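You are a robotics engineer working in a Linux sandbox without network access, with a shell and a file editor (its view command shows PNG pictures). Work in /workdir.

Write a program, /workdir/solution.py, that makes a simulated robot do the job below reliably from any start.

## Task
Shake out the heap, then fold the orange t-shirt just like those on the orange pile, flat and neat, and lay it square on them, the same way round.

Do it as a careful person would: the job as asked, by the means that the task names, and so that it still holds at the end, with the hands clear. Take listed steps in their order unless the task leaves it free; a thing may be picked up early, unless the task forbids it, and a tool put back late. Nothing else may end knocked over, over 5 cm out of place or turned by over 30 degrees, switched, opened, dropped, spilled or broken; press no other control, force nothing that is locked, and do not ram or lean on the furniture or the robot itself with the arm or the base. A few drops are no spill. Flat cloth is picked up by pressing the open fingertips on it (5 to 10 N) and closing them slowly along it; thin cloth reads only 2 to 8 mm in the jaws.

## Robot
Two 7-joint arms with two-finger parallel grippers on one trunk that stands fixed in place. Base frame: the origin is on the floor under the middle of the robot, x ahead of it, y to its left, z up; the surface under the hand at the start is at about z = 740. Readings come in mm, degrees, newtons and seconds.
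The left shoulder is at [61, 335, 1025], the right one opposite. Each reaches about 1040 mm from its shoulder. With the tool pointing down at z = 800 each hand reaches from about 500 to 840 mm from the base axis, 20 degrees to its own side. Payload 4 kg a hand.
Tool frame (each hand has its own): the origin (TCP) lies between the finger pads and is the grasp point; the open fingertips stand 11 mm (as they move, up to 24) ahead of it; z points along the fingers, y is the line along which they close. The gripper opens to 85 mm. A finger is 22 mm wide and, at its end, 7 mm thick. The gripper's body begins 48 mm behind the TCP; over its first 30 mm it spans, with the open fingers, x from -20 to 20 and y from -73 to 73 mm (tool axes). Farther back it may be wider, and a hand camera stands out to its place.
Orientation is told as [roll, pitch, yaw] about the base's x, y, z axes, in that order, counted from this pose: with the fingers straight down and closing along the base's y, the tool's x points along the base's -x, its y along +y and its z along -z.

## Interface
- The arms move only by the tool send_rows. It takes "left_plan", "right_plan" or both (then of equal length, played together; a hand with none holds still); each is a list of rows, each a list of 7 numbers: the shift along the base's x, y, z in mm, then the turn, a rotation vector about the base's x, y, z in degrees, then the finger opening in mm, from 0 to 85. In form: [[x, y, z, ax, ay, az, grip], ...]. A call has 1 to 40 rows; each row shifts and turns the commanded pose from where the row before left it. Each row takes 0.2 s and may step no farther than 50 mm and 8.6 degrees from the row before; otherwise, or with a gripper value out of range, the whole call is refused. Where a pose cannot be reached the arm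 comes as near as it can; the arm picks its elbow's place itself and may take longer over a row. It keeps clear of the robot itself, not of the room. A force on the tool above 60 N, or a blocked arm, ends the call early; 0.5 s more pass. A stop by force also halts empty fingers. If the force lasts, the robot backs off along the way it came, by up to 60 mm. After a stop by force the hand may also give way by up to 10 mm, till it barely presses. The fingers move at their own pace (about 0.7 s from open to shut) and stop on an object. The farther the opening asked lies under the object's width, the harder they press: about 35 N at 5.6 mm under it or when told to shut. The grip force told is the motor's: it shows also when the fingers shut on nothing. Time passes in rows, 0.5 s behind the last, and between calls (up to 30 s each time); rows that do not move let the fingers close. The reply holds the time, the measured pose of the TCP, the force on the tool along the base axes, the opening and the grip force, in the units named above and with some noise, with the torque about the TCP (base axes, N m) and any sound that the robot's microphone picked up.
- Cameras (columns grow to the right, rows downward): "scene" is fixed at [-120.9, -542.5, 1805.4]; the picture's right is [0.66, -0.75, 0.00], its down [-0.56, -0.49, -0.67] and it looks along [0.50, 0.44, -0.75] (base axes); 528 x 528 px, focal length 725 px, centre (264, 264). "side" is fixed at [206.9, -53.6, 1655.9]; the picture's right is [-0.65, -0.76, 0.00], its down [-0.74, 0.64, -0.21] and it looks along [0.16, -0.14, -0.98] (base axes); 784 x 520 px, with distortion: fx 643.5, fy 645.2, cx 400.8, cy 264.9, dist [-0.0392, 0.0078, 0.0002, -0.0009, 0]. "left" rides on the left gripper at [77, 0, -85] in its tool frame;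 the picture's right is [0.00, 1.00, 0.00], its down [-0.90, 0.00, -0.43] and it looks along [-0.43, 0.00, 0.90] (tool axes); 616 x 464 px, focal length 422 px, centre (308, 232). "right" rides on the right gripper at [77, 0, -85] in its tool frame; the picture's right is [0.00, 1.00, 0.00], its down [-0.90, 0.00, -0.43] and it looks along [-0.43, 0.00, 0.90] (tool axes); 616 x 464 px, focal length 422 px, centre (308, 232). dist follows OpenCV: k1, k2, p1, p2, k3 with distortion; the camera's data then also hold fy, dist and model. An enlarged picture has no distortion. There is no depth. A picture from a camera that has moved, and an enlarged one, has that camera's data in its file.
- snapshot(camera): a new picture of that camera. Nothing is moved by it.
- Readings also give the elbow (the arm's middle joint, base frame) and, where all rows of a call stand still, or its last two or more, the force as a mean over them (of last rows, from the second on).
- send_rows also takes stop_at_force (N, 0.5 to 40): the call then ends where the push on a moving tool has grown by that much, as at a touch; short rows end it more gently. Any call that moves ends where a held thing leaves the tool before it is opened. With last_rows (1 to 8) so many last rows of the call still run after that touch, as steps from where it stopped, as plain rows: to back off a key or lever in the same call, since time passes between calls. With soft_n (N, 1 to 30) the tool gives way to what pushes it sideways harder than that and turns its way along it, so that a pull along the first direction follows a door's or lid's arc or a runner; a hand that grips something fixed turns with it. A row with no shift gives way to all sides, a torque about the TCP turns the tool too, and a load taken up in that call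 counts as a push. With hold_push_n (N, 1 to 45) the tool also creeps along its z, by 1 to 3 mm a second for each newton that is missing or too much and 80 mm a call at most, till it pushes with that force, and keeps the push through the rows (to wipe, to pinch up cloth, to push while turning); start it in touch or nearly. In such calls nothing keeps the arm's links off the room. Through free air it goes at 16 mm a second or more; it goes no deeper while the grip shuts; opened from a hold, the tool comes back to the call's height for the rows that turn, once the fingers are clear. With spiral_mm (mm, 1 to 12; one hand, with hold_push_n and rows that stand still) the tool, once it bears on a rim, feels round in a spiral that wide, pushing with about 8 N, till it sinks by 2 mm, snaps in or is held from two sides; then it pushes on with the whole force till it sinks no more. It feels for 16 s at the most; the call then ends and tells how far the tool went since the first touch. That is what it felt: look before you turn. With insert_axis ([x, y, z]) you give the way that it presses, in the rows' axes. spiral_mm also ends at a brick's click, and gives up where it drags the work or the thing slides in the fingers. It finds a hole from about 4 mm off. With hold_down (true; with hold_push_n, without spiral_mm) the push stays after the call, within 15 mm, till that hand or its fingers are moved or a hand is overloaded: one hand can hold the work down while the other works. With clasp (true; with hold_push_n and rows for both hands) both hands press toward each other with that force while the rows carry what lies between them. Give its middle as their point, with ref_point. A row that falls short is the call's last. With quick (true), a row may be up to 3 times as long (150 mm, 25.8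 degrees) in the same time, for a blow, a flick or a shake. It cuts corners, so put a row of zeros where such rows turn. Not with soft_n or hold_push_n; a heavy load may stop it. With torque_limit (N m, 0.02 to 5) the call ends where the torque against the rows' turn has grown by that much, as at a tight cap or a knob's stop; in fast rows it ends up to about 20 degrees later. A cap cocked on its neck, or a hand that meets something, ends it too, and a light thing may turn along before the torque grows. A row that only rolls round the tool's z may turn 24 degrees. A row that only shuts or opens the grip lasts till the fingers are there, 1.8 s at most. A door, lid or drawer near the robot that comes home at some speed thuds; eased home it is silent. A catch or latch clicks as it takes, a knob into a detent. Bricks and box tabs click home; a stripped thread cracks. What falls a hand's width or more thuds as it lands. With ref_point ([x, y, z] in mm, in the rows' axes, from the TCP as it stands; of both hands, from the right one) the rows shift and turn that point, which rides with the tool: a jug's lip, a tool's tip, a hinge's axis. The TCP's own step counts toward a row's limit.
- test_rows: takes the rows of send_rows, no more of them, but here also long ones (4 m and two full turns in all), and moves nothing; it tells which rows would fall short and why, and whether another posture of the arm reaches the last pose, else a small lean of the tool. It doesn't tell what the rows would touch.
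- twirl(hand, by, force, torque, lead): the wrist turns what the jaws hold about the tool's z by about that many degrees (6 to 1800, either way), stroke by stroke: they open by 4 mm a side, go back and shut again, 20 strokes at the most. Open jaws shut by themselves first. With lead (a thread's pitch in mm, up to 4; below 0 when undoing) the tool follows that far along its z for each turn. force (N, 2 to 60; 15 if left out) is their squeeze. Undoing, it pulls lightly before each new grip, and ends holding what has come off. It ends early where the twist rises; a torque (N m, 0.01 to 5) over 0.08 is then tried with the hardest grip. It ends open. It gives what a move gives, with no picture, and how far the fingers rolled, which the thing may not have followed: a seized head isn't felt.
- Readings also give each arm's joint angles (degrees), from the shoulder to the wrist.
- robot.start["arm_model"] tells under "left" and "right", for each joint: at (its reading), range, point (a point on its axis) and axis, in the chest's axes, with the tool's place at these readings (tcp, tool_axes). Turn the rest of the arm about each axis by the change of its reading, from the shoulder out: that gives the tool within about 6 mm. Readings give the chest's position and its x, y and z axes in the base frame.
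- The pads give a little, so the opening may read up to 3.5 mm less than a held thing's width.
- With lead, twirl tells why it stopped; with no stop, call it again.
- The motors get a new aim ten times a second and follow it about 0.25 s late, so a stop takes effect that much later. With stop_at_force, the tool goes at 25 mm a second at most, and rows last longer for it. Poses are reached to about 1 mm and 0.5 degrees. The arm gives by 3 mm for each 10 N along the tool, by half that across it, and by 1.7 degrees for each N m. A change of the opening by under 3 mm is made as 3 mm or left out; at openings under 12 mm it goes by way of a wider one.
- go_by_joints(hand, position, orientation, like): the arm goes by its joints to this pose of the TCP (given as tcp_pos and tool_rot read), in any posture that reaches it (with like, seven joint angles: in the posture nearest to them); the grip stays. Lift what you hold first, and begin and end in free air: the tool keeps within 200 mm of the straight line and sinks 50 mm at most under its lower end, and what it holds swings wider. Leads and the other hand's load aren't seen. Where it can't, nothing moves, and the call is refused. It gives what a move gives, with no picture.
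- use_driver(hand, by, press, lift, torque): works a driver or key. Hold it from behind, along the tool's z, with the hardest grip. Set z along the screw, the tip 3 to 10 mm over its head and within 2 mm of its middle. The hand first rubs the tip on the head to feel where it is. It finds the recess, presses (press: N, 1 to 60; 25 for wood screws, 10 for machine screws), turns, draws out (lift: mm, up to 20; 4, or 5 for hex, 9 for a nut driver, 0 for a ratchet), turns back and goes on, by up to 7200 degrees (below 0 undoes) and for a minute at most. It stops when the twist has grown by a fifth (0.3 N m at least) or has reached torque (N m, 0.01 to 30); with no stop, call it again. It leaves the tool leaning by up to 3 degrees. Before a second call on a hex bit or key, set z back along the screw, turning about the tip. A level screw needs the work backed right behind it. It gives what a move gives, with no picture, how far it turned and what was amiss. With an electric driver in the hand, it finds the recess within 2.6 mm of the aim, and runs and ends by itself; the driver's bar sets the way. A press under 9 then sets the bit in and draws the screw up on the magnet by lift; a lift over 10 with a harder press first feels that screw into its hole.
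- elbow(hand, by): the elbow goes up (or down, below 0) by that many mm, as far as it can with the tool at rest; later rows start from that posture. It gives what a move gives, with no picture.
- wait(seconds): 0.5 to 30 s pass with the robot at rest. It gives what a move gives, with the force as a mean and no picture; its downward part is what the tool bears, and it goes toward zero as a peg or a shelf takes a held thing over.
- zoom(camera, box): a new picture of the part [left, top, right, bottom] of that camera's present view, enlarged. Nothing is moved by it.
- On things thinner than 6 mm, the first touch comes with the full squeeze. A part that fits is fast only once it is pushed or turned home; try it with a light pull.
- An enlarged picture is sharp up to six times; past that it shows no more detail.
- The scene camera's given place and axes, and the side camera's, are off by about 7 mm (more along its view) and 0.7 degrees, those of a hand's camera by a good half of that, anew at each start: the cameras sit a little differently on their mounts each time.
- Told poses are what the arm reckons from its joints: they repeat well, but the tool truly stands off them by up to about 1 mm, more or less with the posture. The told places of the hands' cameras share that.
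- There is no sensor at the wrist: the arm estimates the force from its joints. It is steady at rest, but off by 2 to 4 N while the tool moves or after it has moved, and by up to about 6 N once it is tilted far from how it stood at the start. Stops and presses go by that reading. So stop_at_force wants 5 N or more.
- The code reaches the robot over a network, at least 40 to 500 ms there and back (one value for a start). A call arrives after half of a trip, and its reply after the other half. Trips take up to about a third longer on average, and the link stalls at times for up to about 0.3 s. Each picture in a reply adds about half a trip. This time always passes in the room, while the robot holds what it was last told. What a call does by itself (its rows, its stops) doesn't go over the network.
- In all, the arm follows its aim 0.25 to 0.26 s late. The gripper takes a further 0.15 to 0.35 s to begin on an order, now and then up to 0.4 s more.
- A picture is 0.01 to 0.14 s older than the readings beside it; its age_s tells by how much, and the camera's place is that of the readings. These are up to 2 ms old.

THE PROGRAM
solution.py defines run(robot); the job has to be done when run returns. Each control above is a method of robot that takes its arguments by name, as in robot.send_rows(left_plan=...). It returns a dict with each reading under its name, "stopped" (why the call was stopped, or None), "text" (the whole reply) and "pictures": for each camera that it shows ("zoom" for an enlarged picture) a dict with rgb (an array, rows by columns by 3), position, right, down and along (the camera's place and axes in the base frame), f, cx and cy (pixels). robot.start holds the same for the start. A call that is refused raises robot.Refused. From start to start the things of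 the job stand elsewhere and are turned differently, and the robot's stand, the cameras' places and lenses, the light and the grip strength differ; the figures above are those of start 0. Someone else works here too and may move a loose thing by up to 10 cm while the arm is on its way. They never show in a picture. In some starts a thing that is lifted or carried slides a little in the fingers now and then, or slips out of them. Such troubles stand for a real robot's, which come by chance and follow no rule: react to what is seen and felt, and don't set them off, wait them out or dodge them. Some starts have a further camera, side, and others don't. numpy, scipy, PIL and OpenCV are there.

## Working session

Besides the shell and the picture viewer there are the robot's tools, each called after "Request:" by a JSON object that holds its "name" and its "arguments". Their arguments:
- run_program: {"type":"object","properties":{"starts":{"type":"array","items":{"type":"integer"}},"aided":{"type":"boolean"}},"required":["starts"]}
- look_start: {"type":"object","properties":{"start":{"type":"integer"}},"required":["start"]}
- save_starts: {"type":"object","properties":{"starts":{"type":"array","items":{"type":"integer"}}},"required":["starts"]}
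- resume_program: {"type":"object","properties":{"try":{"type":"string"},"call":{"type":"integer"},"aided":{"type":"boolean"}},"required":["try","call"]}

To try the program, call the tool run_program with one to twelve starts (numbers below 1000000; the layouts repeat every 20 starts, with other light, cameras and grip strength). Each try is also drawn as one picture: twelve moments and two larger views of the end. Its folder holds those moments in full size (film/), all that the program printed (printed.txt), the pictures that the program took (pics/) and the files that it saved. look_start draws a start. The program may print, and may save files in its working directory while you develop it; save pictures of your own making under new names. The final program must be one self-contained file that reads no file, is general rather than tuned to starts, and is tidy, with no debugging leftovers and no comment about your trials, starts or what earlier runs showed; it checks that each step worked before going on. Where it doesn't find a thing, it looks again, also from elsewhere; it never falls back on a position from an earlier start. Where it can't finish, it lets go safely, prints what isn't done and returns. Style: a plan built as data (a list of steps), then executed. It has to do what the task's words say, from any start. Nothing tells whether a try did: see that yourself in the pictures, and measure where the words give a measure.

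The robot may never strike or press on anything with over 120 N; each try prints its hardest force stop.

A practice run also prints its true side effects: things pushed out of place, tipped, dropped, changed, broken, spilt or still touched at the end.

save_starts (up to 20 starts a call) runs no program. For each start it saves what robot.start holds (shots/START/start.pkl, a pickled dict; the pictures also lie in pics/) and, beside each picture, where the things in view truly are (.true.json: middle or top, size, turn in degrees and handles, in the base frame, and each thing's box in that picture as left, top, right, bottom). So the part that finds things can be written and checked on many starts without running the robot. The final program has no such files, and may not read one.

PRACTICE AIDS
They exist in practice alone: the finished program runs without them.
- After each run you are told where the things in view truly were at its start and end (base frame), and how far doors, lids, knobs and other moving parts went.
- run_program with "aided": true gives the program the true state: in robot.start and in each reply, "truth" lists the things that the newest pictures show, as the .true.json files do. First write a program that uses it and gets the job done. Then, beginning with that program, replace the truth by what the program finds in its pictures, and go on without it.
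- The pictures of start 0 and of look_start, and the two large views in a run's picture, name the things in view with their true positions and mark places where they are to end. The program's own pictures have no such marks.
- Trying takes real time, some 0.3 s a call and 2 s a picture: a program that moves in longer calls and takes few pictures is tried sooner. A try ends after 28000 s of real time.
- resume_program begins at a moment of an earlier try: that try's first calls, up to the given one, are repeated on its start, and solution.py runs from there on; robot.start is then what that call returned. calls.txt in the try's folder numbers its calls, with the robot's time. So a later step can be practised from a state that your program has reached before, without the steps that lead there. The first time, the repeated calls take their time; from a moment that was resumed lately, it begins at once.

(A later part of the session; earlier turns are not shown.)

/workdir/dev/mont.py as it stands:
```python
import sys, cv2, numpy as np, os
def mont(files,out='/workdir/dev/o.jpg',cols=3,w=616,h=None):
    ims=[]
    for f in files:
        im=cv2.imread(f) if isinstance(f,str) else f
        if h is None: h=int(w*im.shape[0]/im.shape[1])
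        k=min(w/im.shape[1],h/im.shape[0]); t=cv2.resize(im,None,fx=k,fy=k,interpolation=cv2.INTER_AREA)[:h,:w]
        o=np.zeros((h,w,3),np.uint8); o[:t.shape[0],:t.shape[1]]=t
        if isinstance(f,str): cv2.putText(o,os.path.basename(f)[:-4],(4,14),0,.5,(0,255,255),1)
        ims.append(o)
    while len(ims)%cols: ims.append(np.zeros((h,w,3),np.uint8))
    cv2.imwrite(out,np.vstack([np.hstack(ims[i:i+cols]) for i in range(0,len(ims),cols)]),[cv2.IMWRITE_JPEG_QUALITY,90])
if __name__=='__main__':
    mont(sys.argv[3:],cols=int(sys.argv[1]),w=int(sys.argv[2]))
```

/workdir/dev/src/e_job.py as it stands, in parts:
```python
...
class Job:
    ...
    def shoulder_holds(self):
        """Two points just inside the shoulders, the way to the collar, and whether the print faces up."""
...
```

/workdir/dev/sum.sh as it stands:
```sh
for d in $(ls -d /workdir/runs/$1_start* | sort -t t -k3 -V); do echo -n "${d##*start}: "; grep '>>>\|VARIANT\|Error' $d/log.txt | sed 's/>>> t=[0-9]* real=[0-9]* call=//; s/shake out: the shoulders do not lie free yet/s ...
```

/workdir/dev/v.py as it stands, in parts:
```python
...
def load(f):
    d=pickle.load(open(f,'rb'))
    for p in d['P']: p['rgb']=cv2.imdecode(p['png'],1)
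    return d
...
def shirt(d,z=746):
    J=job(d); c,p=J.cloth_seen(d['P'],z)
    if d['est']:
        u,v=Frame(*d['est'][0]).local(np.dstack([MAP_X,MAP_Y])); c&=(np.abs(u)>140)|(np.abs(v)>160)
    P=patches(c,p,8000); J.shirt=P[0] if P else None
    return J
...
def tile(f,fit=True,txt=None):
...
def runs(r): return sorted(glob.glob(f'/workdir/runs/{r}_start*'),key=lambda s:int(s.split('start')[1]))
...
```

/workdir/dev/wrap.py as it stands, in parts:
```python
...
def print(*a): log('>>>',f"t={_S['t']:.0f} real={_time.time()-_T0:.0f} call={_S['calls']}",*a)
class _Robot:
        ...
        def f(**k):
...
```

Request:
{"name": "run_program", "arguments": {"starts": [0,1,2,3,4,7,8,9,11,14,15,18], "aided": true}}

```text
start 0: the program ran to its end; ended at 580 s after 233 calls; force stops 0; side effects: none; picture: runs/024_start0/film.png
truly, at the start (base frame, mm): orange t-shirt middle [418.0, -88.0, 775.0], its own corners (two of the hem, then the upper outer ends) [[499.0, -92.0, 742.0], [423.0, -111.0, 741.0], [401.0, 10.0, 741.0], [479.0, -161.0, 743.0]], the middle of its top edge [327.0, -35.0, 741.0], 17% lying open; folded orange t-shirt middle [473.0, -492.0, 771.0], turned -75.0 degrees; folded orange t-shirt middle [483.0, -479.0, 750.0], turned -77.0 degrees
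truly, at the end (base frame, mm): orange t-shirt middle [477.0, -486.0, 794.0], its own corners (two of the hem, then the upper outer ends) [[555.0, -408.0, 787.0], [591.0, -558.0, 787.0], [520.0, -474.0, 795.0], [499.0, -444.0, 786.0]], the middle of its top edge [587.0, -451.0, 784.0], 31% lying open; folded orange t-shirt middle [473.0, -492.0, 771.0], turned -75.0 degrees; folded orange t-shirt middle [483.0, -479.0, 750.0], turned -77.0 degrees
truly, parts that move: door lever turns from 0 (shut) to 40 (open) degrees: -0 at the start, -0 to -0 on the way, -0 at the end
t 579.4

start 1: the program ran to its end; ended at 723 s after 273 calls; force stops 0; side effects: none; picture: runs/024_start1/film.png
truly, at the start (base frame, mm): orange t-shirt middle [417.0, -16.0, 777.0], its own corners (two of the hem, then the upper outer ends) [[405.0, 52.0, 742.0], [435.0, 8.0, 742.0], [427.0, -127.0, 741.0], [354.0, -2.0, 745.0]], the middle of its top edge [410.0, -50.0, 797.0], 16% lying open; folded orange t-shirt middle [404.0, -440.0, 771.0], turned -77.0 degrees; folded orange t-shirt middle [415.0, -427.0, 750.0], turned -80.0 degrees
truly, at the end (base frame, mm): orange t-shirt middle [401.0, -444.0, 794.0], its own corners (two of the hem, then the upper outer ends) [[504.0, -397.0, 788.0], [518.0, -482.0, 786.0], [417.0, -447.0, 800.0], [429.0, -454.0, 786.0]], the middle of its top edge [508.0, -419.0, 786.0], 28% lying open; folded orange t-shirt middle [404.0, -440.0, 771.0], turned -77.0 degrees; folded orange t-shirt middle [415.0, -427.0, 750.0], turned -80.0 degrees; yellow plug middle [439.0, -849.0, 745.0], turned -90.0 degrees
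t 723.2

start 2: the program ran to its end; ended at 874 s after 351 calls; force stops 0; side effects: none; picture: runs/024_start2/film.png
truly, at the start (base frame, mm): orange t-shirt middle [436.0, -118.0, 775.0], its own corners (two of the hem, then the upper outer ends) [[355.0, -113.0, 742.0], [431.0, -95.0, 741.0], [453.0, -216.0, 741.0], [375.0, -45.0, 743.0]], the middle of its top edge [527.0, -171.0, 741.0], 17% lying open; folded orange t-shirt middle [376.0, -553.0, 771.0], turned -82.0 degrees; folded orange t-shirt middle [388.0, -542.0, 750.0], turned -85.0 degrees
truly, at the end (base frame, mm): orange t-shirt middle [672.0, -83.0, 751.0], its own corners (two of the hem, then the upper outer ends) [[696.0, -387.0, 742.0], [556.0, -196.0, 745.0], [707.0, 160.0, 753.0], [568.0, -27.0, 746.0]], the middle of its top edge [632.0, 76.0, 742.0], 38% lying open; folded orange t-shirt middle [376.0, -553.0, 771.0], turned -82.0 degrees; folded orange t-shirt middle [388.0, -542.0, 750.0], turned -85.0 degrees
t 873.5

start 3: the program ran to its end; ended at 698 s after 253 calls; force stops 0; side effects: none; picture: runs/024_start3/film.png
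truly, at the start (base frame, mm): orange t-shirt middle [417.0, -116.0, 777.0], its own corners (two of the hem, then the upper outer ends) [[405.0, -48.0, 742.0], [435.0, -92.0, 742.0], [427.0, -227.0, 741.0], [354.0, -102.0, 745.0]], the middle of its top edge [410.0, -150.0, 797.0], 16% lying open; folded orange t-shirt middle [425.0, -543.0, 771.0], turned -69.0 degrees; folded orange t-shirt middle [433.0, -531.0, 750.0], turned -72.0 degrees
truly, at the end (base frame, mm): orange t-shirt middle [607.0, -129.0, 746.0], its own corners (two of the hem, then the upper outer ends) [[720.0, 161.0, 747.0], [566.0, -67.0, 747.0], [722.0, -411.0, 754.0], [448.0, -6.0, 741.0]], the middle of its top edge [483.0, -271.0, 742.0], 67% lying open; folded orange t-shirt middle [425.0, -543.0, 771.0], turned -69.0 degrees; folded orange t-shirt middle [433.0, -531.0, 750.0], turned -72.0 degrees
t 698.3

start 4: the program ran to its end; ended at 658 s after 277 calls; force stops 0; side effects: none; picture: runs/024_start4/film.png
truly, at the start (base frame, mm): orange t-shirt middle [436.0, -18.0, 775.0], its own corners (two of the hem, then the upper outer ends) [[355.0, -13.0, 742.0], [431.0, 5.0, 741.0], [453.0, -116.0, 741.0], [375.0, 55.0, 743.0]], the middle of its top edge [527.0, -71.0, 741.0], 17% lying open; folded orange t-shirt middle [513.0, -468.0, 771.0], turned -85.0 degrees; folded orange t-shirt middle [525.0, -460.0, 750.0], turned -87.0 degrees
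truly, at the end (base frame, mm): orange t-shirt middle [505.0, -474.0, 793.0], its own corners (two of the hem, then the upper outer ends) [[616.0, -441.0, 791.0], [617.0, -538.0, 795.0], [547.0, -472.0, 786.0], [532.0, -466.0, 792.0]], the middle of its top edge [619.0, -465.0, 788.0], 29% lying open; folded orange t-shirt middle [513.0, -468.0, 771.0], turned -85.0 degrees; folded orange t-shirt middle [525.0, -460.0, 750.0], turned -87.0 degrees; yellow plug middle [439.0, -849.0, 745.0], turned -90.0 degrees
t 658.1

start 7: the program ran to its end; ended at 763 s after 307 calls; force stops 0; side effects: none; picture: runs/024_start7/film.png
truly, at the start (base frame, mm): orange t-shirt middle [437.0, -40.0, 777.0], its own corners (two of the hem, then the upper outer ends) [[449.0, -108.0, 742.0], [419.0, -63.0, 742.0], [427.0, 71.0, 741.0], [500.0, -54.0, 745.0]], the middle of its top edge [444.0, -6.0, 797.0], 17% lying open; folded orange t-shirt middle [518.0, -438.0, 771.0], turned -102.0 degrees; folded orange t-shirt middle [528.0, -441.0, 750.0], turned -105.0 degrees
truly, at the end (base frame, mm): orange t-shirt middle [490.0, -25.0, 744.0], its own corners (two of the hem, then the upper outer ends) [[319.0, 225.0, 755.0], [636.0, 221.0, 753.0], [752.0, -130.0, 746.0], [366.0, -74.0, 741.0]], the middle of its top edge [499.0, -234.0, 742.0], 90% lying open; folded orange t-shirt middle [518.0, -438.0, 771.0], turned -102.0 degrees; folded orange t-shirt middle [528.0, -441.0, 750.0], turned -105.0 degrees; yellow plug middle [439.0, -849.0, 745.0], turned -90.0 degrees
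truly, parts that move: door lever turns from 0 (shut) to 40 (open) degrees: -0 at the start, -0 to -0 on the way, -0 at the end
t 762.9

start 8: the program ran to its end; ended at 791 s after 291 calls; force stops 0; side effects: none; picture: runs/024_start8/film.png
truly, at the start (base frame, mm): orange t-shirt middle [417.0, -16.0, 777.0], its own corners (two of the hem, then the upper outer ends) [[405.0, 52.0, 742.0], [435.0, 8.0, 742.0], [427.0, -127.0, 741.0], [354.0, -2.0, 745.0]], the middle of its top edge [410.0, -50.0, 797.0], 16% lying open; folded orange t-shirt middle [466.0, -461.0, 771.0], turned -88.0 degrees; folded orange t-shirt middle [475.0, -456.0, 750.0], turned -91.0 degrees
truly, at the end (base frame, mm): orange t-shirt middle [451.0, -67.0, 744.0], its own corners (two of the hem, then the upper outer ends) [[229.0, 144.0, 754.0], [561.0, 190.0, 752.0], [741.0, -134.0, 742.0], [275.0, -154.0, 744.0]], the middle of its top edge [490.0, -258.0, 742.0], 89% lying open; folded orange t-shirt middle [466.0, -461.0, 771.0], turned -88.0 degrees; folded orange t-shirt middle [475.0, -456.0, 750.0], turned -91.0 degrees; yellow plug middle [439.0, -849.0, 745.0], turned -90.0 degrees
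t 791.4

start 9: the program ran to its end; ended at 846 s after 305 calls; force stops 0; side effects: none; picture: runs/024_start9/film.png
truly, at the start (base frame, mm): orange t-shirt middle [437.0, -140.0, 777.0], its own corners (two of the hem, then the upper outer ends) [[449.0, -208.0, 742.0], [419.0, -163.0, 742.0], [427.0, -29.0, 741.0], [500.0, -154.0, 745.0]], the middle of its top edge [444.0, -106.0, 797.0], 17% lying open; folded orange t-shirt middle [441.0, -547.0, 771.0], turned -96.0 degrees; folded orange t-shirt middle [450.0, -549.0, 750.0], turned -98.0 degrees
truly, at the end (base frame, mm): orange t-shirt middle [476.0, -146.0, 745.0], its own corners (two of the hem, then the upper outer ends) [[273.0, 93.0, 746.0], [621.0, 112.0, 752.0], [710.0, -224.0, 741.0], [317.0, -202.0, 746.0]], the middle of its top edge [503.0, -324.0, 742.0], 88% lying open; folded orange t-shirt middle [441.0, -547.0, 771.0], turned -96.0 degrees; folded orange t-shirt middle [450.0, -549.0, 750.0], turned -98.0 degrees
t 845.5

start 11: the program ran to its end; ended at 661 s after 263 calls; force stops 0; side effects: none; picture: runs/024_start11/film.png
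truly, at the start (base frame, mm): orange t-shirt middle [418.0, -38.0, 775.0], its own corners (two of the hem, then the upper outer ends) [[499.0, -43.0, 742.0], [423.0, -61.0, 741.0], [401.0, 60.0, 741.0], [479.0, -111.0, 743.0]], the middle of its top edge [327.0, 15.0, 741.0], 17% lying open; folded orange t-shirt middle [498.0, -453.0, 771.0], turned -76.0 degrees; folded orange t-shirt middle [508.0, -440.0, 750.0], turned -78.0 degrees
truly, at the end (base frame, mm): orange t-shirt middle [508.0, -50.0, 745.0], its own corners (two of the hem, then the upper outer ends) [[315.0, 181.0, 748.0], [651.0, 191.0, 746.0], [747.0, -121.0, 741.0], [253.0, -149.0, 750.0]], the middle of its top edge [515.0, -247.0, 742.0], 90% lying open; folded orange t-shirt middle [498.0, -453.0, 771.0], turned -76.0 degrees; folded orange t-shirt middle [508.0, -440.0, 750.0], turned -78.0 degrees; yellow plug middle [439.0, -849.0, 745.0], turned -90.0 degrees
t 660.6

start 14: the program ran to its end; ended at 957 s after 329 calls; force stops 0; side effects: none; picture: runs/024_start14/film.png
truly, at the start (base frame, mm): orange t-shirt middle [417.0, -116.0, 777.0], its own corners (two of the hem, then the upper outer ends) [[405.0, -48.0, 742.0], [435.0, -92.0, 742.0], [427.0, -227.0, 741.0], [354.0, -102.0, 745.0]], the middle of its top edge [410.0, -150.0, 797.0], 16% lying open; folded orange t-shirt middle [425.0, -556.0, 771.0], turned -90.0 degrees; folded orange t-shirt middle [433.0, -553.0, 750.0], turned -92.0 degrees
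truly, at the end (base frame, mm): orange t-shirt middle [486.0, -127.0, 746.0], its own corners (two of the hem, then the upper outer ends) [[345.0, 142.0, 742.0], [663.0, 81.0, 744.0], [656.0, -312.0, 749.0], [252.0, -187.0, 741.0]], the middle of its top edge [463.0, -319.0, 742.0], 83% lying open; folded orange t-shirt middle [425.0, -556.0, 771.0], turned -90.0 degrees; folded orange t-shirt middle [433.0, -553.0, 750.0], turned -92.0 degrees
truly, parts that move: door lever turns from 0 (shut) to 40 (open) degrees: -0 at the start, -0 to -0 on the way, -0 at the end
t 957.1

start 15: the program ran to its end; ended at 803 s after 289 calls; force stops 0; side effects: none; picture: runs/024_start15/film.png
truly, at the start (base frame, mm): orange t-shirt middle [417.0, -116.0, 777.0], its own corners (two of the hem, then the upper outer ends) [[405.0, -48.0, 742.0], [435.0, -92.0, 742.0], [427.0, -227.0, 741.0], [354.0, -102.0, 745.0]], the middle of its top edge [410.0, -150.0, 797.0], 16% lying open; folded orange t-shirt middle [490.0, -550.0, 771.0], turned -88.0 degrees; folded orange t-shirt middle [499.0, -545.0, 750.0], turned -90.0 degrees
truly, at the end (base frame, mm): orange t-shirt middle [667.0, -129.0, 756.0], its own corners (two of the hem, then the upper outer ends) [[680.0, 24.0, 742.0], [522.0, -186.0, 742.0], [620.0, -129.0, 745.0], [649.0, -116.0, 767.0]], the middle of its top edge [686.0, -25.0, 742.0], 25% lying open; folded orange t-shirt middle [490.0, -550.0, 771.0], turned -88.0 degrees; folded orange t-shirt middle [499.0, -545.0, 750.0], turned -90.0 degrees
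truly, parts that move: door lever turns from 0 (shut) to 40 (open) degrees: -0 at the start, -0 to -0 on the way, -0 at the end
t 802.5

start 18: the program ran to its end; ended at 759 s after 303 calls; force stops 0; side effects: none; picture: runs/024_start18/film.png
truly, at the start (base frame, mm): orange t-shirt middle [418.0, -138.0, 775.0], its own corners (two of the hem, then the upper outer ends) [[499.0, -143.0, 742.0], [423.0, -161.0, 741.0], [401.0, -40.0, 741.0], [479.0, -211.0, 743.0]], the middle of its top edge [327.0, -85.0, 741.0], 17% lying open; folded orange t-shirt middle [367.0, -577.0, 771.0], turned -88.0 degrees; folded orange t-shirt middle [376.0, -572.0, 750.0], turned -91.0 degrees
truly, at the end (base frame, mm): orange t-shirt middle [661.0, -135.0, 751.0], its own corners (two of the hem, then the upper outer ends) [[698.0, 174.0, 745.0], [517.0, -63.0, 742.0], [708.0, -410.0, 762.0], [493.0, -85.0, 747.0]], the middle of its top edge [678.0, -303.0, 765.0], 39% lying open; folded orange t-shirt middle [367.0, -577.0, 771.0], turned -88.0 degrees; folded orange t-shirt middle [376.0, -572.0, 750.0], turned -91.0 degrees
truly, parts that move: door lever turns from 0 (shut) to 40 (open) degrees: -0 at the start, -0 to -0 on the way, -0 at the end
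t 758.6
```

```bash
cd /workdir; bash dev/sum.sh 024
```

```text
0: VARIANT 130.0;25 survey+;41 s;66 s;91 s;115 s;143 shake out+;158 lay flat+;172 spread sleeves+;185 fold far side+;199 fold near side+;212 fold in half+;233 stack+;
1: VARIANT 150.0;25 survey+;41 s;66 s;92 shake out+;107 lay flat: it does not lie spread;131 shake out+;147 lay flat+;160 spread sleeves: the hem or the collar is turned under;184 shake out+;200 lay flat+;213 spread sleeves+;226 fold far side+;239 fold near side+;253 fold in half+;273 stack+;
2: VARIANT 150.0;25 survey+;40 s;67 s;91 s;117 s;141 s;167 s;194 s;210 s;235 s;260 s;285 s;302 s;325 s;351 s;351 ND;
3: VARIANT 130.0;25 survey+;41 s;66 s;92 s;122 shake out+;137 lay flat: it does not lie spread;164 shake out+;180 lay flat: a side is turned under;180 shake out+;195 lay flat: a side is turned under;195 shake out+;211 lay flat: it does not lie spread;211 shake out+;226 lay flat: it does not lie spread;253 shake out+;253 ND;
4: VARIANT 150.0;25 survey+;40 s;65 s;91 s;115 s;143 shake out+;159 lay flat: it does not lie spread;186 shake out+;202 lay flat+;215 spread sleeves+;228 fold far side+;242 fold near side+;256 fold in half+;277 stack+;
7: VARIANT 130.0;25 survey+;41 s;69 s;94 shake out+;110 lay flat: the print faces up;110 shake out+;125 lay flat: it does not lie spread;153 s;179 s;206 shake out+;222 lay flat: it does not lie spread;248 shake out+;265 lay flat: the print faces up;291 shake out+;307 lay flat+;307 ND;
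8: VARIANT 150.0;20 survey+;35 s;61 s;88 shake out+;103 lay flat: the hem or the collar is turned under;131 shake out+;147 lay flat: the hem or the collar is turned under;170 shake out+;186 lay flat+;199 spread sleeves: the hem or the collar is turned under;222 shake out+;238 lay flat: the hem or the collar is turned under;262 shake out+;278 lay flat+;291 spread sleeves: the hem or the collar is turned under;291 ND;
9: VARIANT 150.0;20 survey+;36 s;60 s;85 shake out+;100 lay flat: it does not lie spread;125 shake out+;140 lay flat: the hem or the collar is turned under;167 shake out+;184 lay flat: it does not lie spread;208 shake out+;223 lay flat: it does not lie spread;249 shake out+;264 lay flat: the hem or the collar is turned under;290 shake out+;305 lay flat: the hem or the collar is turned under;305 ND;
11: VARIANT 150.0;25 survey+;40 s;65 s;90 s;118 s;146 shake out+;163 lay flat: it does not lie spread;188 shake out+;203 lay flat: a sleeve is hidden;203 shake out+;220 lay flat+;233 spread sleeves: it does not lie spread;233 shake out+;250 lay flat+;263 spread sleeves: the hem or the collar is turned under;263 ND;
14: VARIANT 130.0;25 survey+;41 s;68 s;95 shake out+;110 lay flat: it does not lie spread;135 s;159 s;183 s;210 s;225 s;249 s;273 shake out+;288 lay flat: it does not lie spread;314 shake out+;329 lay flat+;329 ND;
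15: VARIANT 150.0;25 survey+;40 s;65 s;89 s;114 shake out+;129 lay flat: it does not lie spread;154 shake out+;170 lay flat+;183 spread sleeves+;197 fold far side+;210 fold near side+;224 fold in half+;246 stack: a hand fell short of its aim;268 s;289 s;289 ND;
18: VARIANT 150.0;25 survey+;40 s;70 s;95 shake out+;111 lay flat: it does not lie spread;135 shake out+;151 lay flat: the hem or the collar is turned under;151 shake out+;166 lay flat: the hem or the collar is turned under;190 s;213 s;236 s;259 s;275 s;303 s;303 ND;
```

```bash
cd /workdir && python3 - <<'EOF'
import sys; sys.argv=['']
exec(open('/workdir/dev/v.py').read().split("if __name__")[0])
T=[]
for s in (0,1,4,15):
    F=sorted(glob.glob(f'runs/024_start{s}/L*.pkl'))
    i=[k for k,f in enumerate(F) if 'fold_side' in f][0]
    t=[tile(f) for f in F[i-2:i+3]]+[tile(f) for f in F[i+3:] if re.search('lies|recover',f)][:1]
    T+=t
mont(T,cols=6,w=330)
EOF
for s in 0 1 4 15; do grep 'TRUTH.*\(half\|lies\)' runs/024_start$s/log.txt | sed 's/.*lies_open/ /'; done
```

```text
 ': 0.17, 'top_z': 868.0, 'corners': [[320.0, -22.0, 750.0], [380.0, -173.0, 750.0], [527.0, -155.0, 744.0], [447.0, 12.0, 746.0]]}
 ': 0.17, 'top_z': 868.0, 'corners': [[320.0, -22.0, 750.0], [380.0, -173.0, 750.0], [527.0, -155.0, 744.0], [447.0, 12.0, 746.0]]}
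 ': 0.17, 'top_z': 868.0, 'corners': [[320.0, -22.0, 750.0], [380.0, -173.0, 750.0], [527.0, -155.0, 744.0], [447.0, 12.0, 746.0]]}
 ': 0.17, 'top_z': 868.0, 'corners': [[320.0, -22.0, 750.0], [380.0, -173.0, 750.0], [527.0, -155.0, 744.0], [447.0, 12.0, 746.0]]}
 ': 0.27, 'top_z': 801.0, 'corners': [[423.0, 67.0, 753.0], [445.0, -121.0, 746.0], [714.0, 111.0, 771.0], [675.0, 162.0, 766.0]]}
 ': 0.47, 'top_z': 796.0, 'corners': [[408.0, -61.0, 754.0], [711.0, -283.0, 747.0], [737.0, 138.0, 746.0], [506.0, 143.0, 748.0]]}
 ': 0.81, 'top_z': 786.0, 'corners': [[311.0, -148.0, 743.0], [749.0, -271.0, 749.0], [760.0, 113.0, 753.0], [437.0, 176.0, 747.0]]}
 ': 0.59, 'top_z': 784.0, 'corners': [[435.0, -195.0, 755.0], [704.0, -334.0, 755.0], [716.0, 191.0, 749.0], [461.0, 123.0, 757.0]]}
 ': 0.59, 'top_z': 772.0, 'corners': [[430.0, 45.0, 746.0], [474.0, -200.0, 742.0], [709.0, -363.0, 754.0], [723.0, 213.0, 763.0]]}
 ': 0.92, 'top_z': 763.0, 'corners': [[282.0, -189.0, 744.0], [751.0, -180.0, 742.0], [665.0, 171.0, 750.0], [318.0, 175.0, 742.0]]}
 ': 0.94, 'top_z': 763.0, 'corners': [[307.0, 166.0, 742.0], [230.0, -184.0, 745.0], [757.0, -194.0, 743.0], [652.0, 167.0, 750.0]]}
 ': 0.75, 'top_z': 763.0, 'corners': [[305.0, 166.0, 742.0], [231.0, -185.0, 745.0], [596.0, -280.0, 747.0], [584.0, 176.0, 742.0]]}
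 ': 0.54, 'top_z': 785.0, 'corners': [[372.0, 171.0, 744.0], [415.0, -276.0, 750.0], [596.0, -281.0, 747.0], [585.0, 175.0, 742.0]]}
 ': 0.28, 'top_z': 795.0, 'corners': [[373.0, 184.0, 742.0], [376.0, -30.0, 752.0], [594.0, -26.0, 763.0], [588.0, 186.0, 742.0]]}
 ': 0.28, 'top_z': 795.0, 'corners': [[373.0, 184.0, 742.0], [376.0, -30.0, 752.0], [594.0, -26.0, 763.0], [588.0, 186.0, 742.0]]}
 ': 0.31, 'top_z': 822.0, 'corners': [[356.0, -412.0, 792.0], [405.0, -616.0, 795.0], [600.0, -585.0, 767.0], [546.0, -344.0, 799.0]]}
 ': 0.16, 'top_z': 859.0, 'corners': [[320.0, -17.0, 806.0], [439.0, -141.0, 750.0], [524.0, -14.0, 743.0], [397.0, 83.0, 754.0]]}
 ': 0.16, 'top_z': 859.0, 'corners': [[320.0, -17.0, 806.0], [439.0, -141.0, 750.0], [524.0, -14.0, 743.0], [397.0, 83.0, 754.0]]}
 ': 0.16, 'top_z': 859.0, 'corners': [[320.0, -17.0, 806.0], [439.0, -141.0, 750.0], [524.0, -14.0, 743.0], [397.0, 83.0, 754.0]]}
 ': 0.16, 'top_z': 859.0, 'corners': [[320.0, -17.0, 806.0], [439.0, -141.0, 750.0], [524.0, -14.0, 743.0], [397.0, 83.0, 754.0]]}
 ': 0.28, 'top_z': 820.0, 'corners': [[405.0, -48.0, 751.0], [507.0, -132.0, 752.0], [717.0, 204.0, 749.0], [648.0, 201.0, 748.0]]}
 ': 0.57, 'top_z': 779.0, 'corners': [[444.0, 124.0, 752.0], [451.0, -210.0, 748.0], [721.0, -232.0, 761.0], [723.0, 200.0, 747.0]]}
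 ': 0.6, 'top_z': 773.0, 'corners': [[432.0, -127.0, 754.0], [718.0, -290.0, 751.0], [713.0, 257.0, 762.0], [543.0, 203.0, 742.0]]}
 ': 0.78, 'top_z': 787.0, 'corners': [[304.0, 202.0, 748.0], [339.0, -201.0, 760.0], [669.0, -200.0, 751.0], [618.0, 215.0, 748.0]]}
 ': 0.63, 'top_z': 769.0, 'corners': [[396.0, 64.0, 746.0], [546.0, -250.0, 757.0], [721.0, -293.0, 755.0], [727.0, 247.0, 761.0]]}
 ': 0.91, 'top_z': 763.0, 'corners': [[305.0, -188.0, 742.0], [691.0, -188.0, 750.0], [643.0, 216.0, 742.0], [305.0, 221.0, 745.0]]}
 ': 0.89, 'top_z': 769.0, 'corners': [[244.0, -154.0, 752.0], [731.0, -178.0, 753.0], [662.0, 189.0, 742.0], [325.0, 199.0, 745.0]]}
 ': 0.65, 'top_z': 769.0, 'corners': [[418.0, 99.0, 757.0], [507.0, -232.0, 753.0], [713.0, -302.0, 752.0], [719.0, 268.0, 747.0]]}
 ': 0.91, 'top_z': 763.0, 'corners': [[300.0, 219.0, 745.0], [314.0, -201.0, 743.0], [693.0, -192.0, 749.0], [646.0, 221.0, 743.0]]}
 ': 0.92, 'top_z': 762.0, 'corners': [[236.0, -159.0, 745.0], [719.0, -190.0, 749.0], [668.0, 196.0, 743.0], [325.0, 206.0, 746.0]]}
 ': 0.73, 'top_z': 775.0, 'corners': [[237.0, -160.0, 744.0], [585.0, -252.0, 746.0], [600.0, 202.0, 751.0], [321.0, 207.0, 746.0]]}
 ': 0.53, 'top_z': 776.0, 'corners': [[385.0, 204.0, 742.0], [408.0, -250.0, 744.0], [585.0, -252.0, 745.0], [601.0, 202.0, 751.0]]}
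 ': 0.28, 'top_z': 783.0, 'corners': [[386.0, 224.0, 742.0], [392.0, 2.0, 758.0], [603.0, -1.0, 755.0], [608.0, 220.0, 743.0]]}
 ': 0.28, 'top_z': 783.0, 'corners': [[386.0, 224.0, 742.0], [392.0, 2.0, 758.0], [603.0, -1.0, 755.0], [608.0, 220.0, 743.0]]}
 ': 0.28, 'top_z': 818.0, 'corners': [[285.0, -356.0, 794.0], [316.0, -564.0, 802.0], [526.0, -531.0, 778.0], [476.0, -312.0, 790.0]]}
 ': 0.17, 'top_z': 868.0, 'corners': [[327.0, 50.0, 744.0], [407.0, -118.0, 746.0], [534.0, -84.0, 750.0], [474.0, 67.0, 750.0]]}
 ': 0.17, 'top_z': 868.0, 'corners': [[327.0, 50.0, 744.0], [407.0, -118.0, 746.0], [534.0, -84.0, 750.0], [474.0, 67.0, 750.0]]}
 ': 0.17, 'top_z': 868.0, 'corners': [[327.0, 50.0, 744.0], [407.0, -118.0, 746.0], [534.0, -84.0, 750.0], [474.0, 67.0, 750.0]]}
 ': 0.17, 'top_z': 868.0, 'corners': [[327.0, 50.0, 744.0], [407.0, -118.0, 746.0], [534.0, -84.0, 750.0], [474.0, 67.0, 750.0]]}
 ': 0.26, 'top_z': 804.0, 'corners': [[388.0, -63.0, 742.0], [476.0, -96.0, 748.0], [717.0, 154.0, 764.0], [645.0, 212.0, 755.0]]}
 ': 0.37, 'top_z': 805.0, 'corners': [[693.0, -240.0, 744.0], [714.0, -238.0, 766.0], [708.0, 216.0, 751.0], [616.0, 185.0, 742.0]]}
 ': 0.74, 'top_z': 777.0, 'corners': [[354.0, 69.0, 747.0], [493.0, -227.0, 745.0], [749.0, -222.0, 747.0], [708.0, 171.0, 757.0]]}
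 ': 0.58, 'top_z': 780.0, 'corners': [[469.0, -206.0, 742.0], [714.0, -274.0, 756.0], [751.0, 221.0, 744.0], [458.0, 132.0, 742.0]]}
 ': 0.57, 'top_z': 774.0, 'corners': [[411.0, 92.0, 747.0], [478.0, -146.0, 750.0], [726.0, -263.0, 760.0], [707.0, 268.0, 750.0]]}
 ': 0.81, 'top_z': 782.0, 'corners': [[362.0, 218.0, 743.0], [324.0, -189.0, 754.0], [676.0, -187.0, 742.0], [708.0, 161.0, 742.0]]}
 ': 0.66, 'top_z': 764.0, 'corners': [[413.0, 98.0, 750.0], [506.0, -233.0, 742.0], [728.0, -293.0, 748.0], [714.0, 269.0, 750.0]]}
 ': 0.93, 'top_z': 763.0, 'corners': [[301.0, 217.0, 742.0], [259.0, -151.0, 746.0], [751.0, -144.0, 753.0], [651.0, 219.0, 742.0]]}
 ': 0.94, 'top_z': 760.0, 'corners': [[227.0, -144.0, 754.0], [757.0, -136.0, 750.0], [650.0, 210.0, 742.0], [303.0, 214.0, 743.0]]}
 ': 0.75, 'top_z': 761.0, 'corners': [[228.0, -144.0, 746.0], [594.0, -236.0, 747.0], [579.0, 219.0, 749.0], [302.0, 215.0, 742.0]]}
 ': 0.54, 'top_z': 772.0, 'corners': [[377.0, 221.0, 752.0], [397.0, -228.0, 752.0], [594.0, -236.0, 747.0], [579.0, 220.0, 749.0]]}
 ': 0.28, 'top_z': 786.0, 'corners': [[373.0, 233.0, 751.0], [388.0, 12.0, 768.0], [604.0, 13.0, 752.0], [584.0, 236.0, 760.0]]}
 ': 0.28, 'top_z': 786.0, 'corners': [[373.0, 233.0, 751.0], [388.0, 12.0, 768.0], [604.0, 13.0, 752.0], [584.0, 236.0, 760.0]]}
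 ': 0.29, 'top_z': 825.0, 'corners': [[409.0, -376.0, 805.0], [409.0, -592.0, 793.0], [607.0, -589.0, 779.0], [595.0, -353.0, 793.0]]}
 ': 0.16, 'top_z': 859.0, 'corners': [[320.0, -117.0, 806.0], [439.0, -241.0, 750.0], [524.0, -114.0, 743.0], [397.0, -17.0, 754.0]]}
 ': 0.16, 'top_z': 859.0, 'corners': [[320.0, -117.0, 806.0], [439.0, -241.0, 750.0], [524.0, -114.0, 743.0], [397.0, -17.0, 754.0]]}
 ': 0.16, 'top_z': 859.0, 'corners': [[320.0, -117.0, 806.0], [439.0, -241.0, 750.0], [524.0, -114.0, 743.0], [397.0, -17.0, 754.0]]}
 ': 0.16, 'top_z': 859.0, 'corners': [[320.0, -117.0, 806.0], [439.0, -241.0, 750.0], [524.0, -114.0, 743.0], [397.0, -17.0, 754.0]]}
 ': 0.32, 'top_z': 804.0, 'corners': [[354.0, -134.0, 748.0], [452.0, -296.0, 756.0], [711.0, 77.0, 745.0], [673.0, 85.0, 756.0]]}
 ': 0.62, 'top_z': 773.0, 'corners': [[415.0, -244.0, 748.0], [708.0, -372.0, 746.0], [731.0, 128.0, 752.0], [513.0, 87.0, 742.0]]}
 ': 0.62, 'top_z': 773.0, 'corners': [[438.0, -8.0, 753.0], [437.0, -317.0, 751.0], [727.0, -372.0, 759.0], [704.0, 123.0, 751.0]]}
 ': 0.51, 'top_z': 778.0, 'corners': [[432.0, -230.0, 750.0], [716.0, -393.0, 754.0], [720.0, 150.0, 751.0], [508.0, 4.0, 742.0]]}
 ': 0.73, 'top_z': 778.0, 'corners': [[288.0, -300.0, 751.0], [693.0, -340.0, 756.0], [691.0, -3.0, 745.0], [359.0, 97.0, 742.0]]}
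 ': 0.6, 'top_z': 770.0, 'corners': [[415.0, 4.0, 750.0], [448.0, -241.0, 754.0], [711.0, -407.0, 749.0], [720.0, 170.0, 751.0]]}
 ': 0.89, 'top_z': 769.0, 'corners': [[306.0, -282.0, 742.0], [687.0, -292.0, 749.0], [669.0, 94.0, 744.0], [331.0, 116.0, 745.0]]}
 ': 0.9, 'top_z': 761.0, 'corners': [[255.0, -263.0, 746.0], [752.0, -267.0, 745.0], [634.0, 82.0, 744.0], [297.0, 87.0, 745.0]]}
 ': 0.71, 'top_z': 771.0, 'corners': [[257.0, -266.0, 746.0], [566.0, -360.0, 748.0], [574.0, 93.0, 742.0], [296.0, 87.0, 745.0]]}
 ': 0.52, 'top_z': 785.0, 'corners': [[376.0, 94.0, 753.0], [389.0, -344.0, 750.0], [566.0, -360.0, 749.0], [574.0, 93.0, 742.0]]}
 ': 0.29, 'top_z': 788.0, 'corners': [[369.0, 107.0, 752.0], [375.0, -122.0, 753.0], [587.0, -113.0, 747.0], [576.0, 109.0, 752.0]]}
 ': 0.29, 'top_z': 788.0, 'corners': [[369.0, 107.0, 752.0], [375.0, -122.0, 753.0], [587.0, -113.0, 747.0], [576.0, 109.0, 752.0]]}
 ': 0.29, 'top_z': 781.0, 'corners': [[381.0, 89.0, 752.0], [389.0, -144.0, 755.0], [600.0, -129.0, 743.0], [590.0, 93.0, 752.0]]}
 ': 0.24, 'top_z': 788.0, 'corners': [[537.0, -164.0, 743.0], [702.0, -288.0, 754.0], [737.0, -2.0, 764.0], [691.0, 27.0, 742.0]]}
 ': 0.25, 'top_z': 787.0, 'corners': [[516.0, -193.0, 746.0], [713.0, -279.0, 765.0], [724.0, 8.0, 743.0], [692.0, 44.0, 745.0]]}
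```

View /workdir/dev/o.jpg

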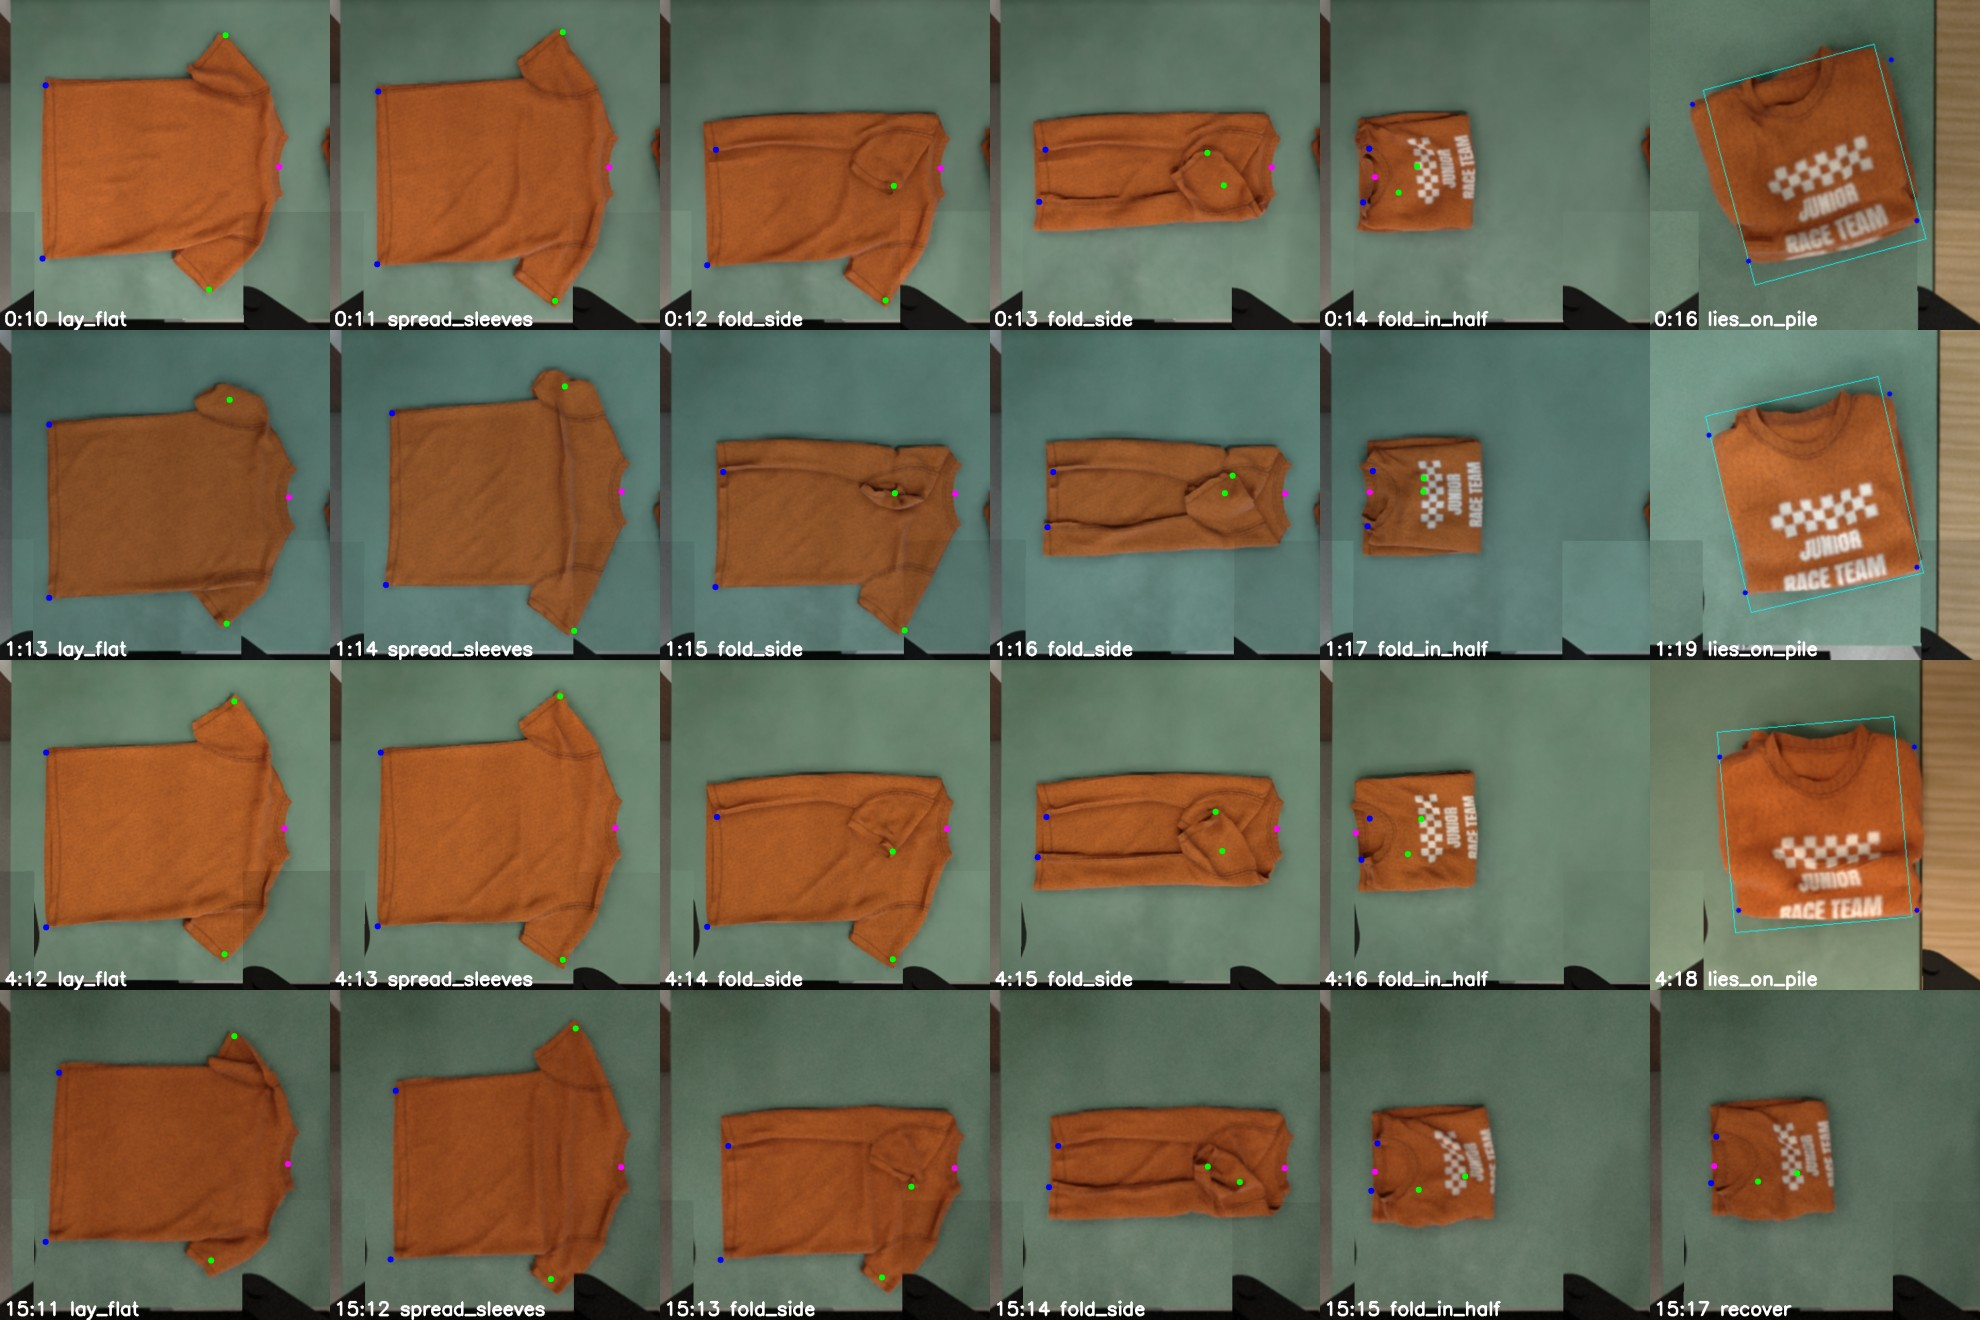

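```bash
cd /workdir && cat > dev/pairs.py <<'EOF'
# before/after of a step: python3 dev/pairs.py RUN regex first count
import sys; A=sys.argv[1:]; sys.argv=['']
exec(open('/workdir/dev/v.py').read().split("if __name__")[0])
T=[]
for d in runs(A[0]):
    F=sorted(glob.glob(d+'/L*.pkl'))
    T+=[(F[k-1],f) for k,f in enumerate(F) if re.search(A[1],f.split('/')[-1])]
print(len(T)); T=T[int(A[2]):int(A[2])+int(A[3])]
out=[]
for a,b in T:
    t=tile(a,fit=False)
    if 'lay' in b:
        d=load(a); J=shirt(d); holds,up,pu=J.shoulder_holds(); yc=d['yl']-300
        for p in holds: cv2.circle(t,(int(yc+320-p[1]),int(820-p[0])),9,(0,255,255),3)
        cv2.putText(t,'UP' if pu else 'down',(8,40),0,1.3,(0,255,255),3)
    out+=[t,tile(b,fit=False)]
mont(out,cols=8,w=248)
EOF
python3 dev/pairs.py 024 lay_flat 0 24
```

```text
39
```

View /workdir/dev/o.jpg

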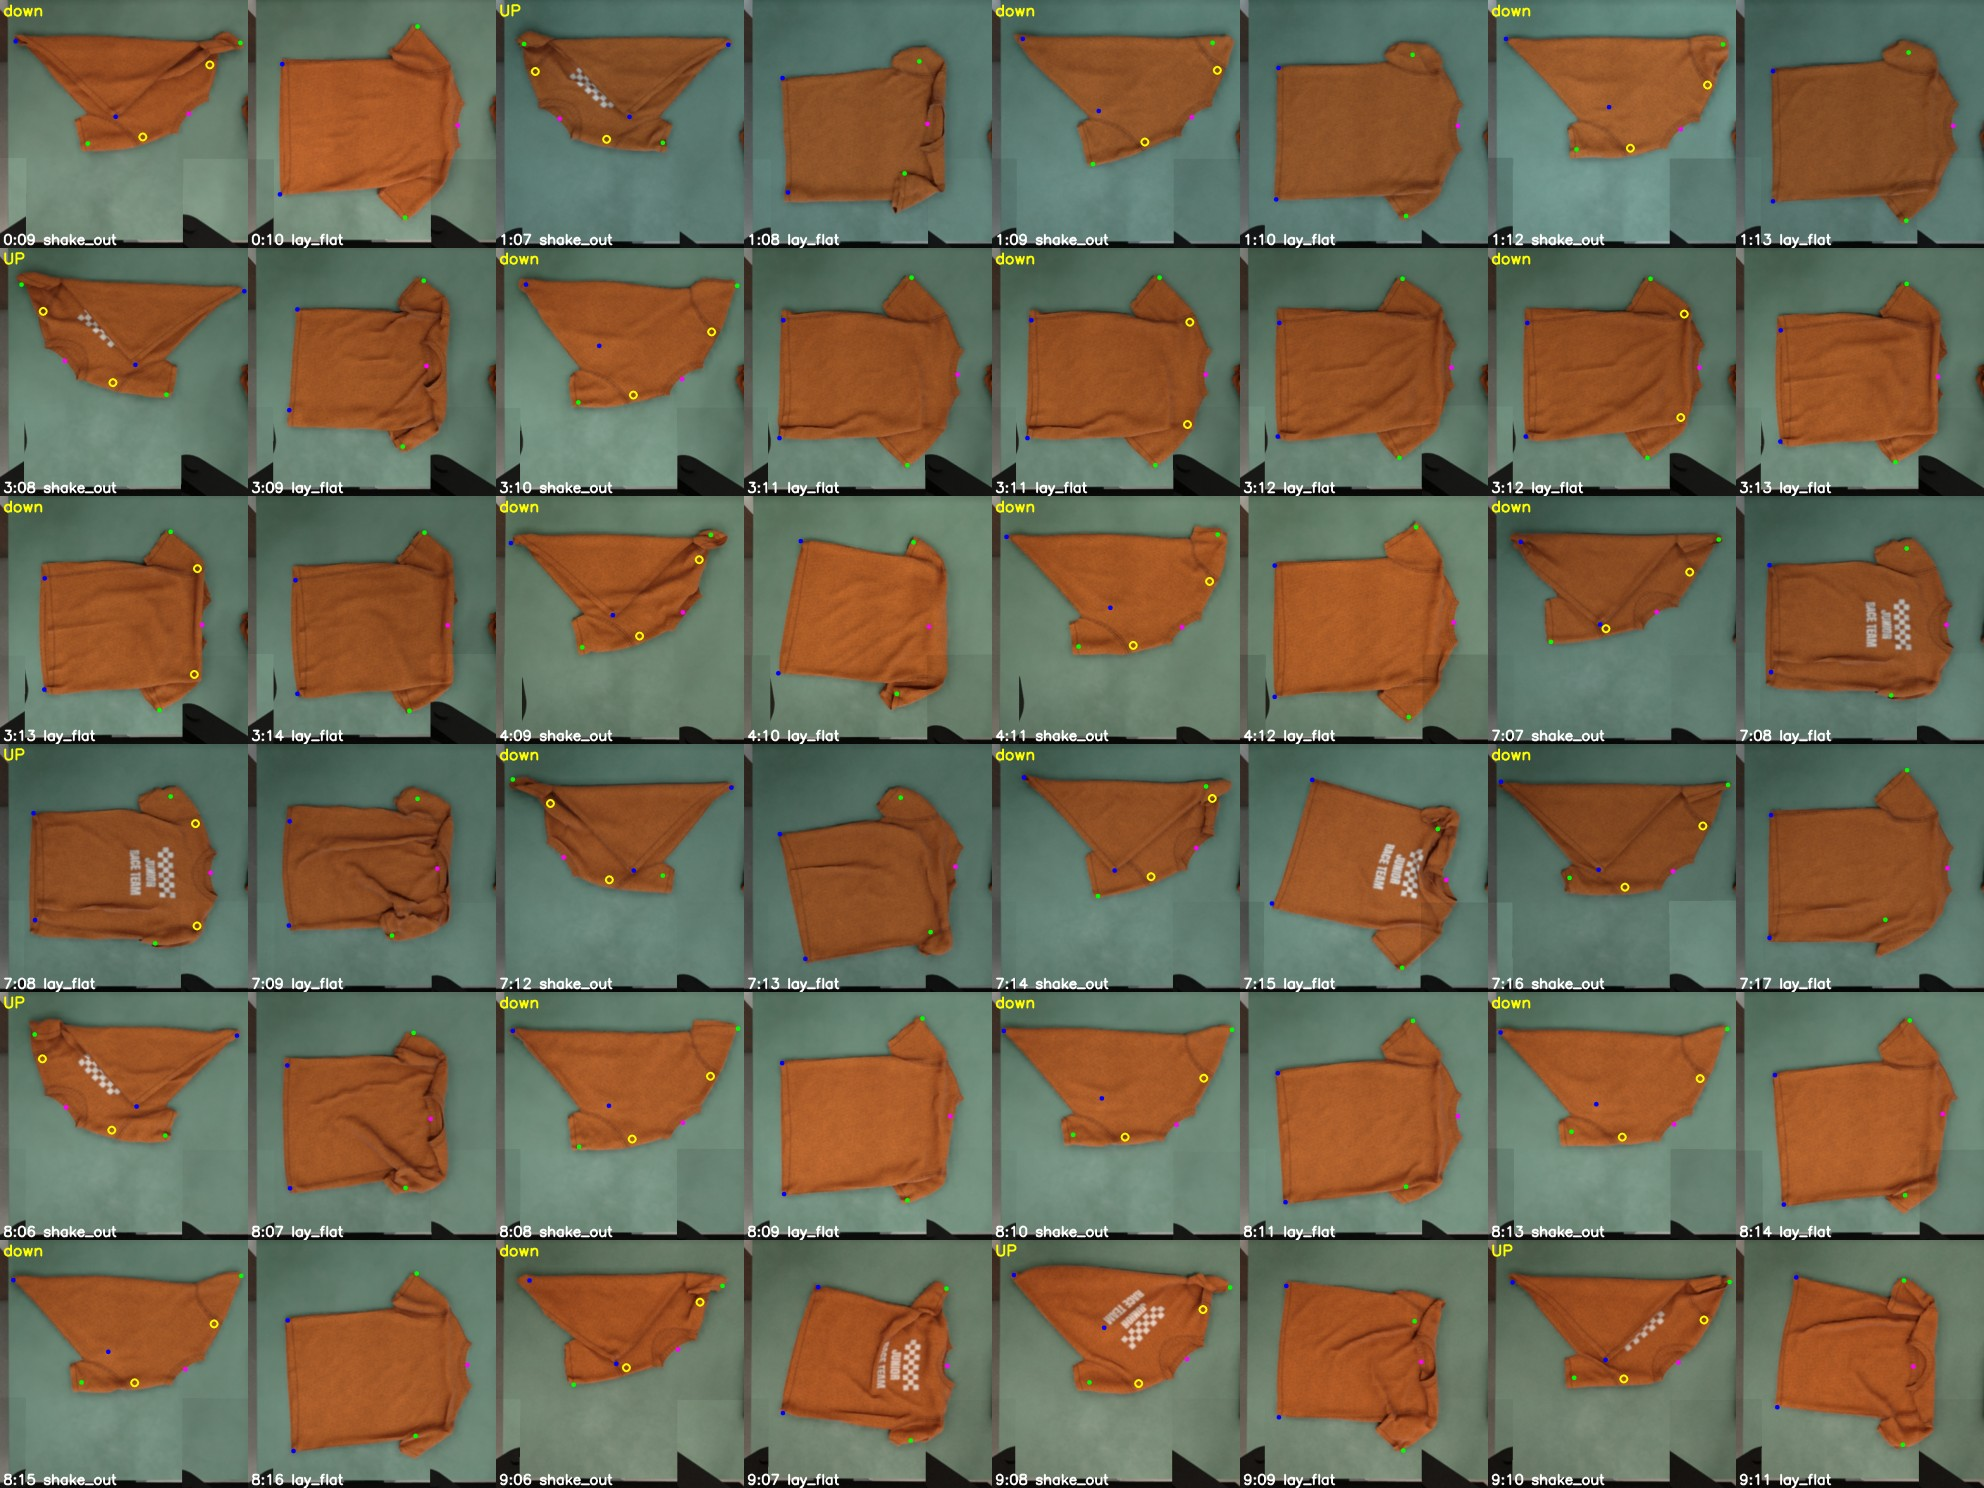

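```bash
cd /workdir && python3 dev/pairs.py 024 lay_flat 24 16; cp dev/o.jpg dev/o0.jpg; python3 dev/pairs.py 024 sleeves 0 12;  python3 -c "
import cv2,numpy as np
cv2.imwrite('/workdir/dev/o.jpg',np.vstack([cv2.imread('/workdir/dev/o0.jpg'),cv2.imread('/workdir/dev/o.jpg')]))"
```

```text
39
9
```

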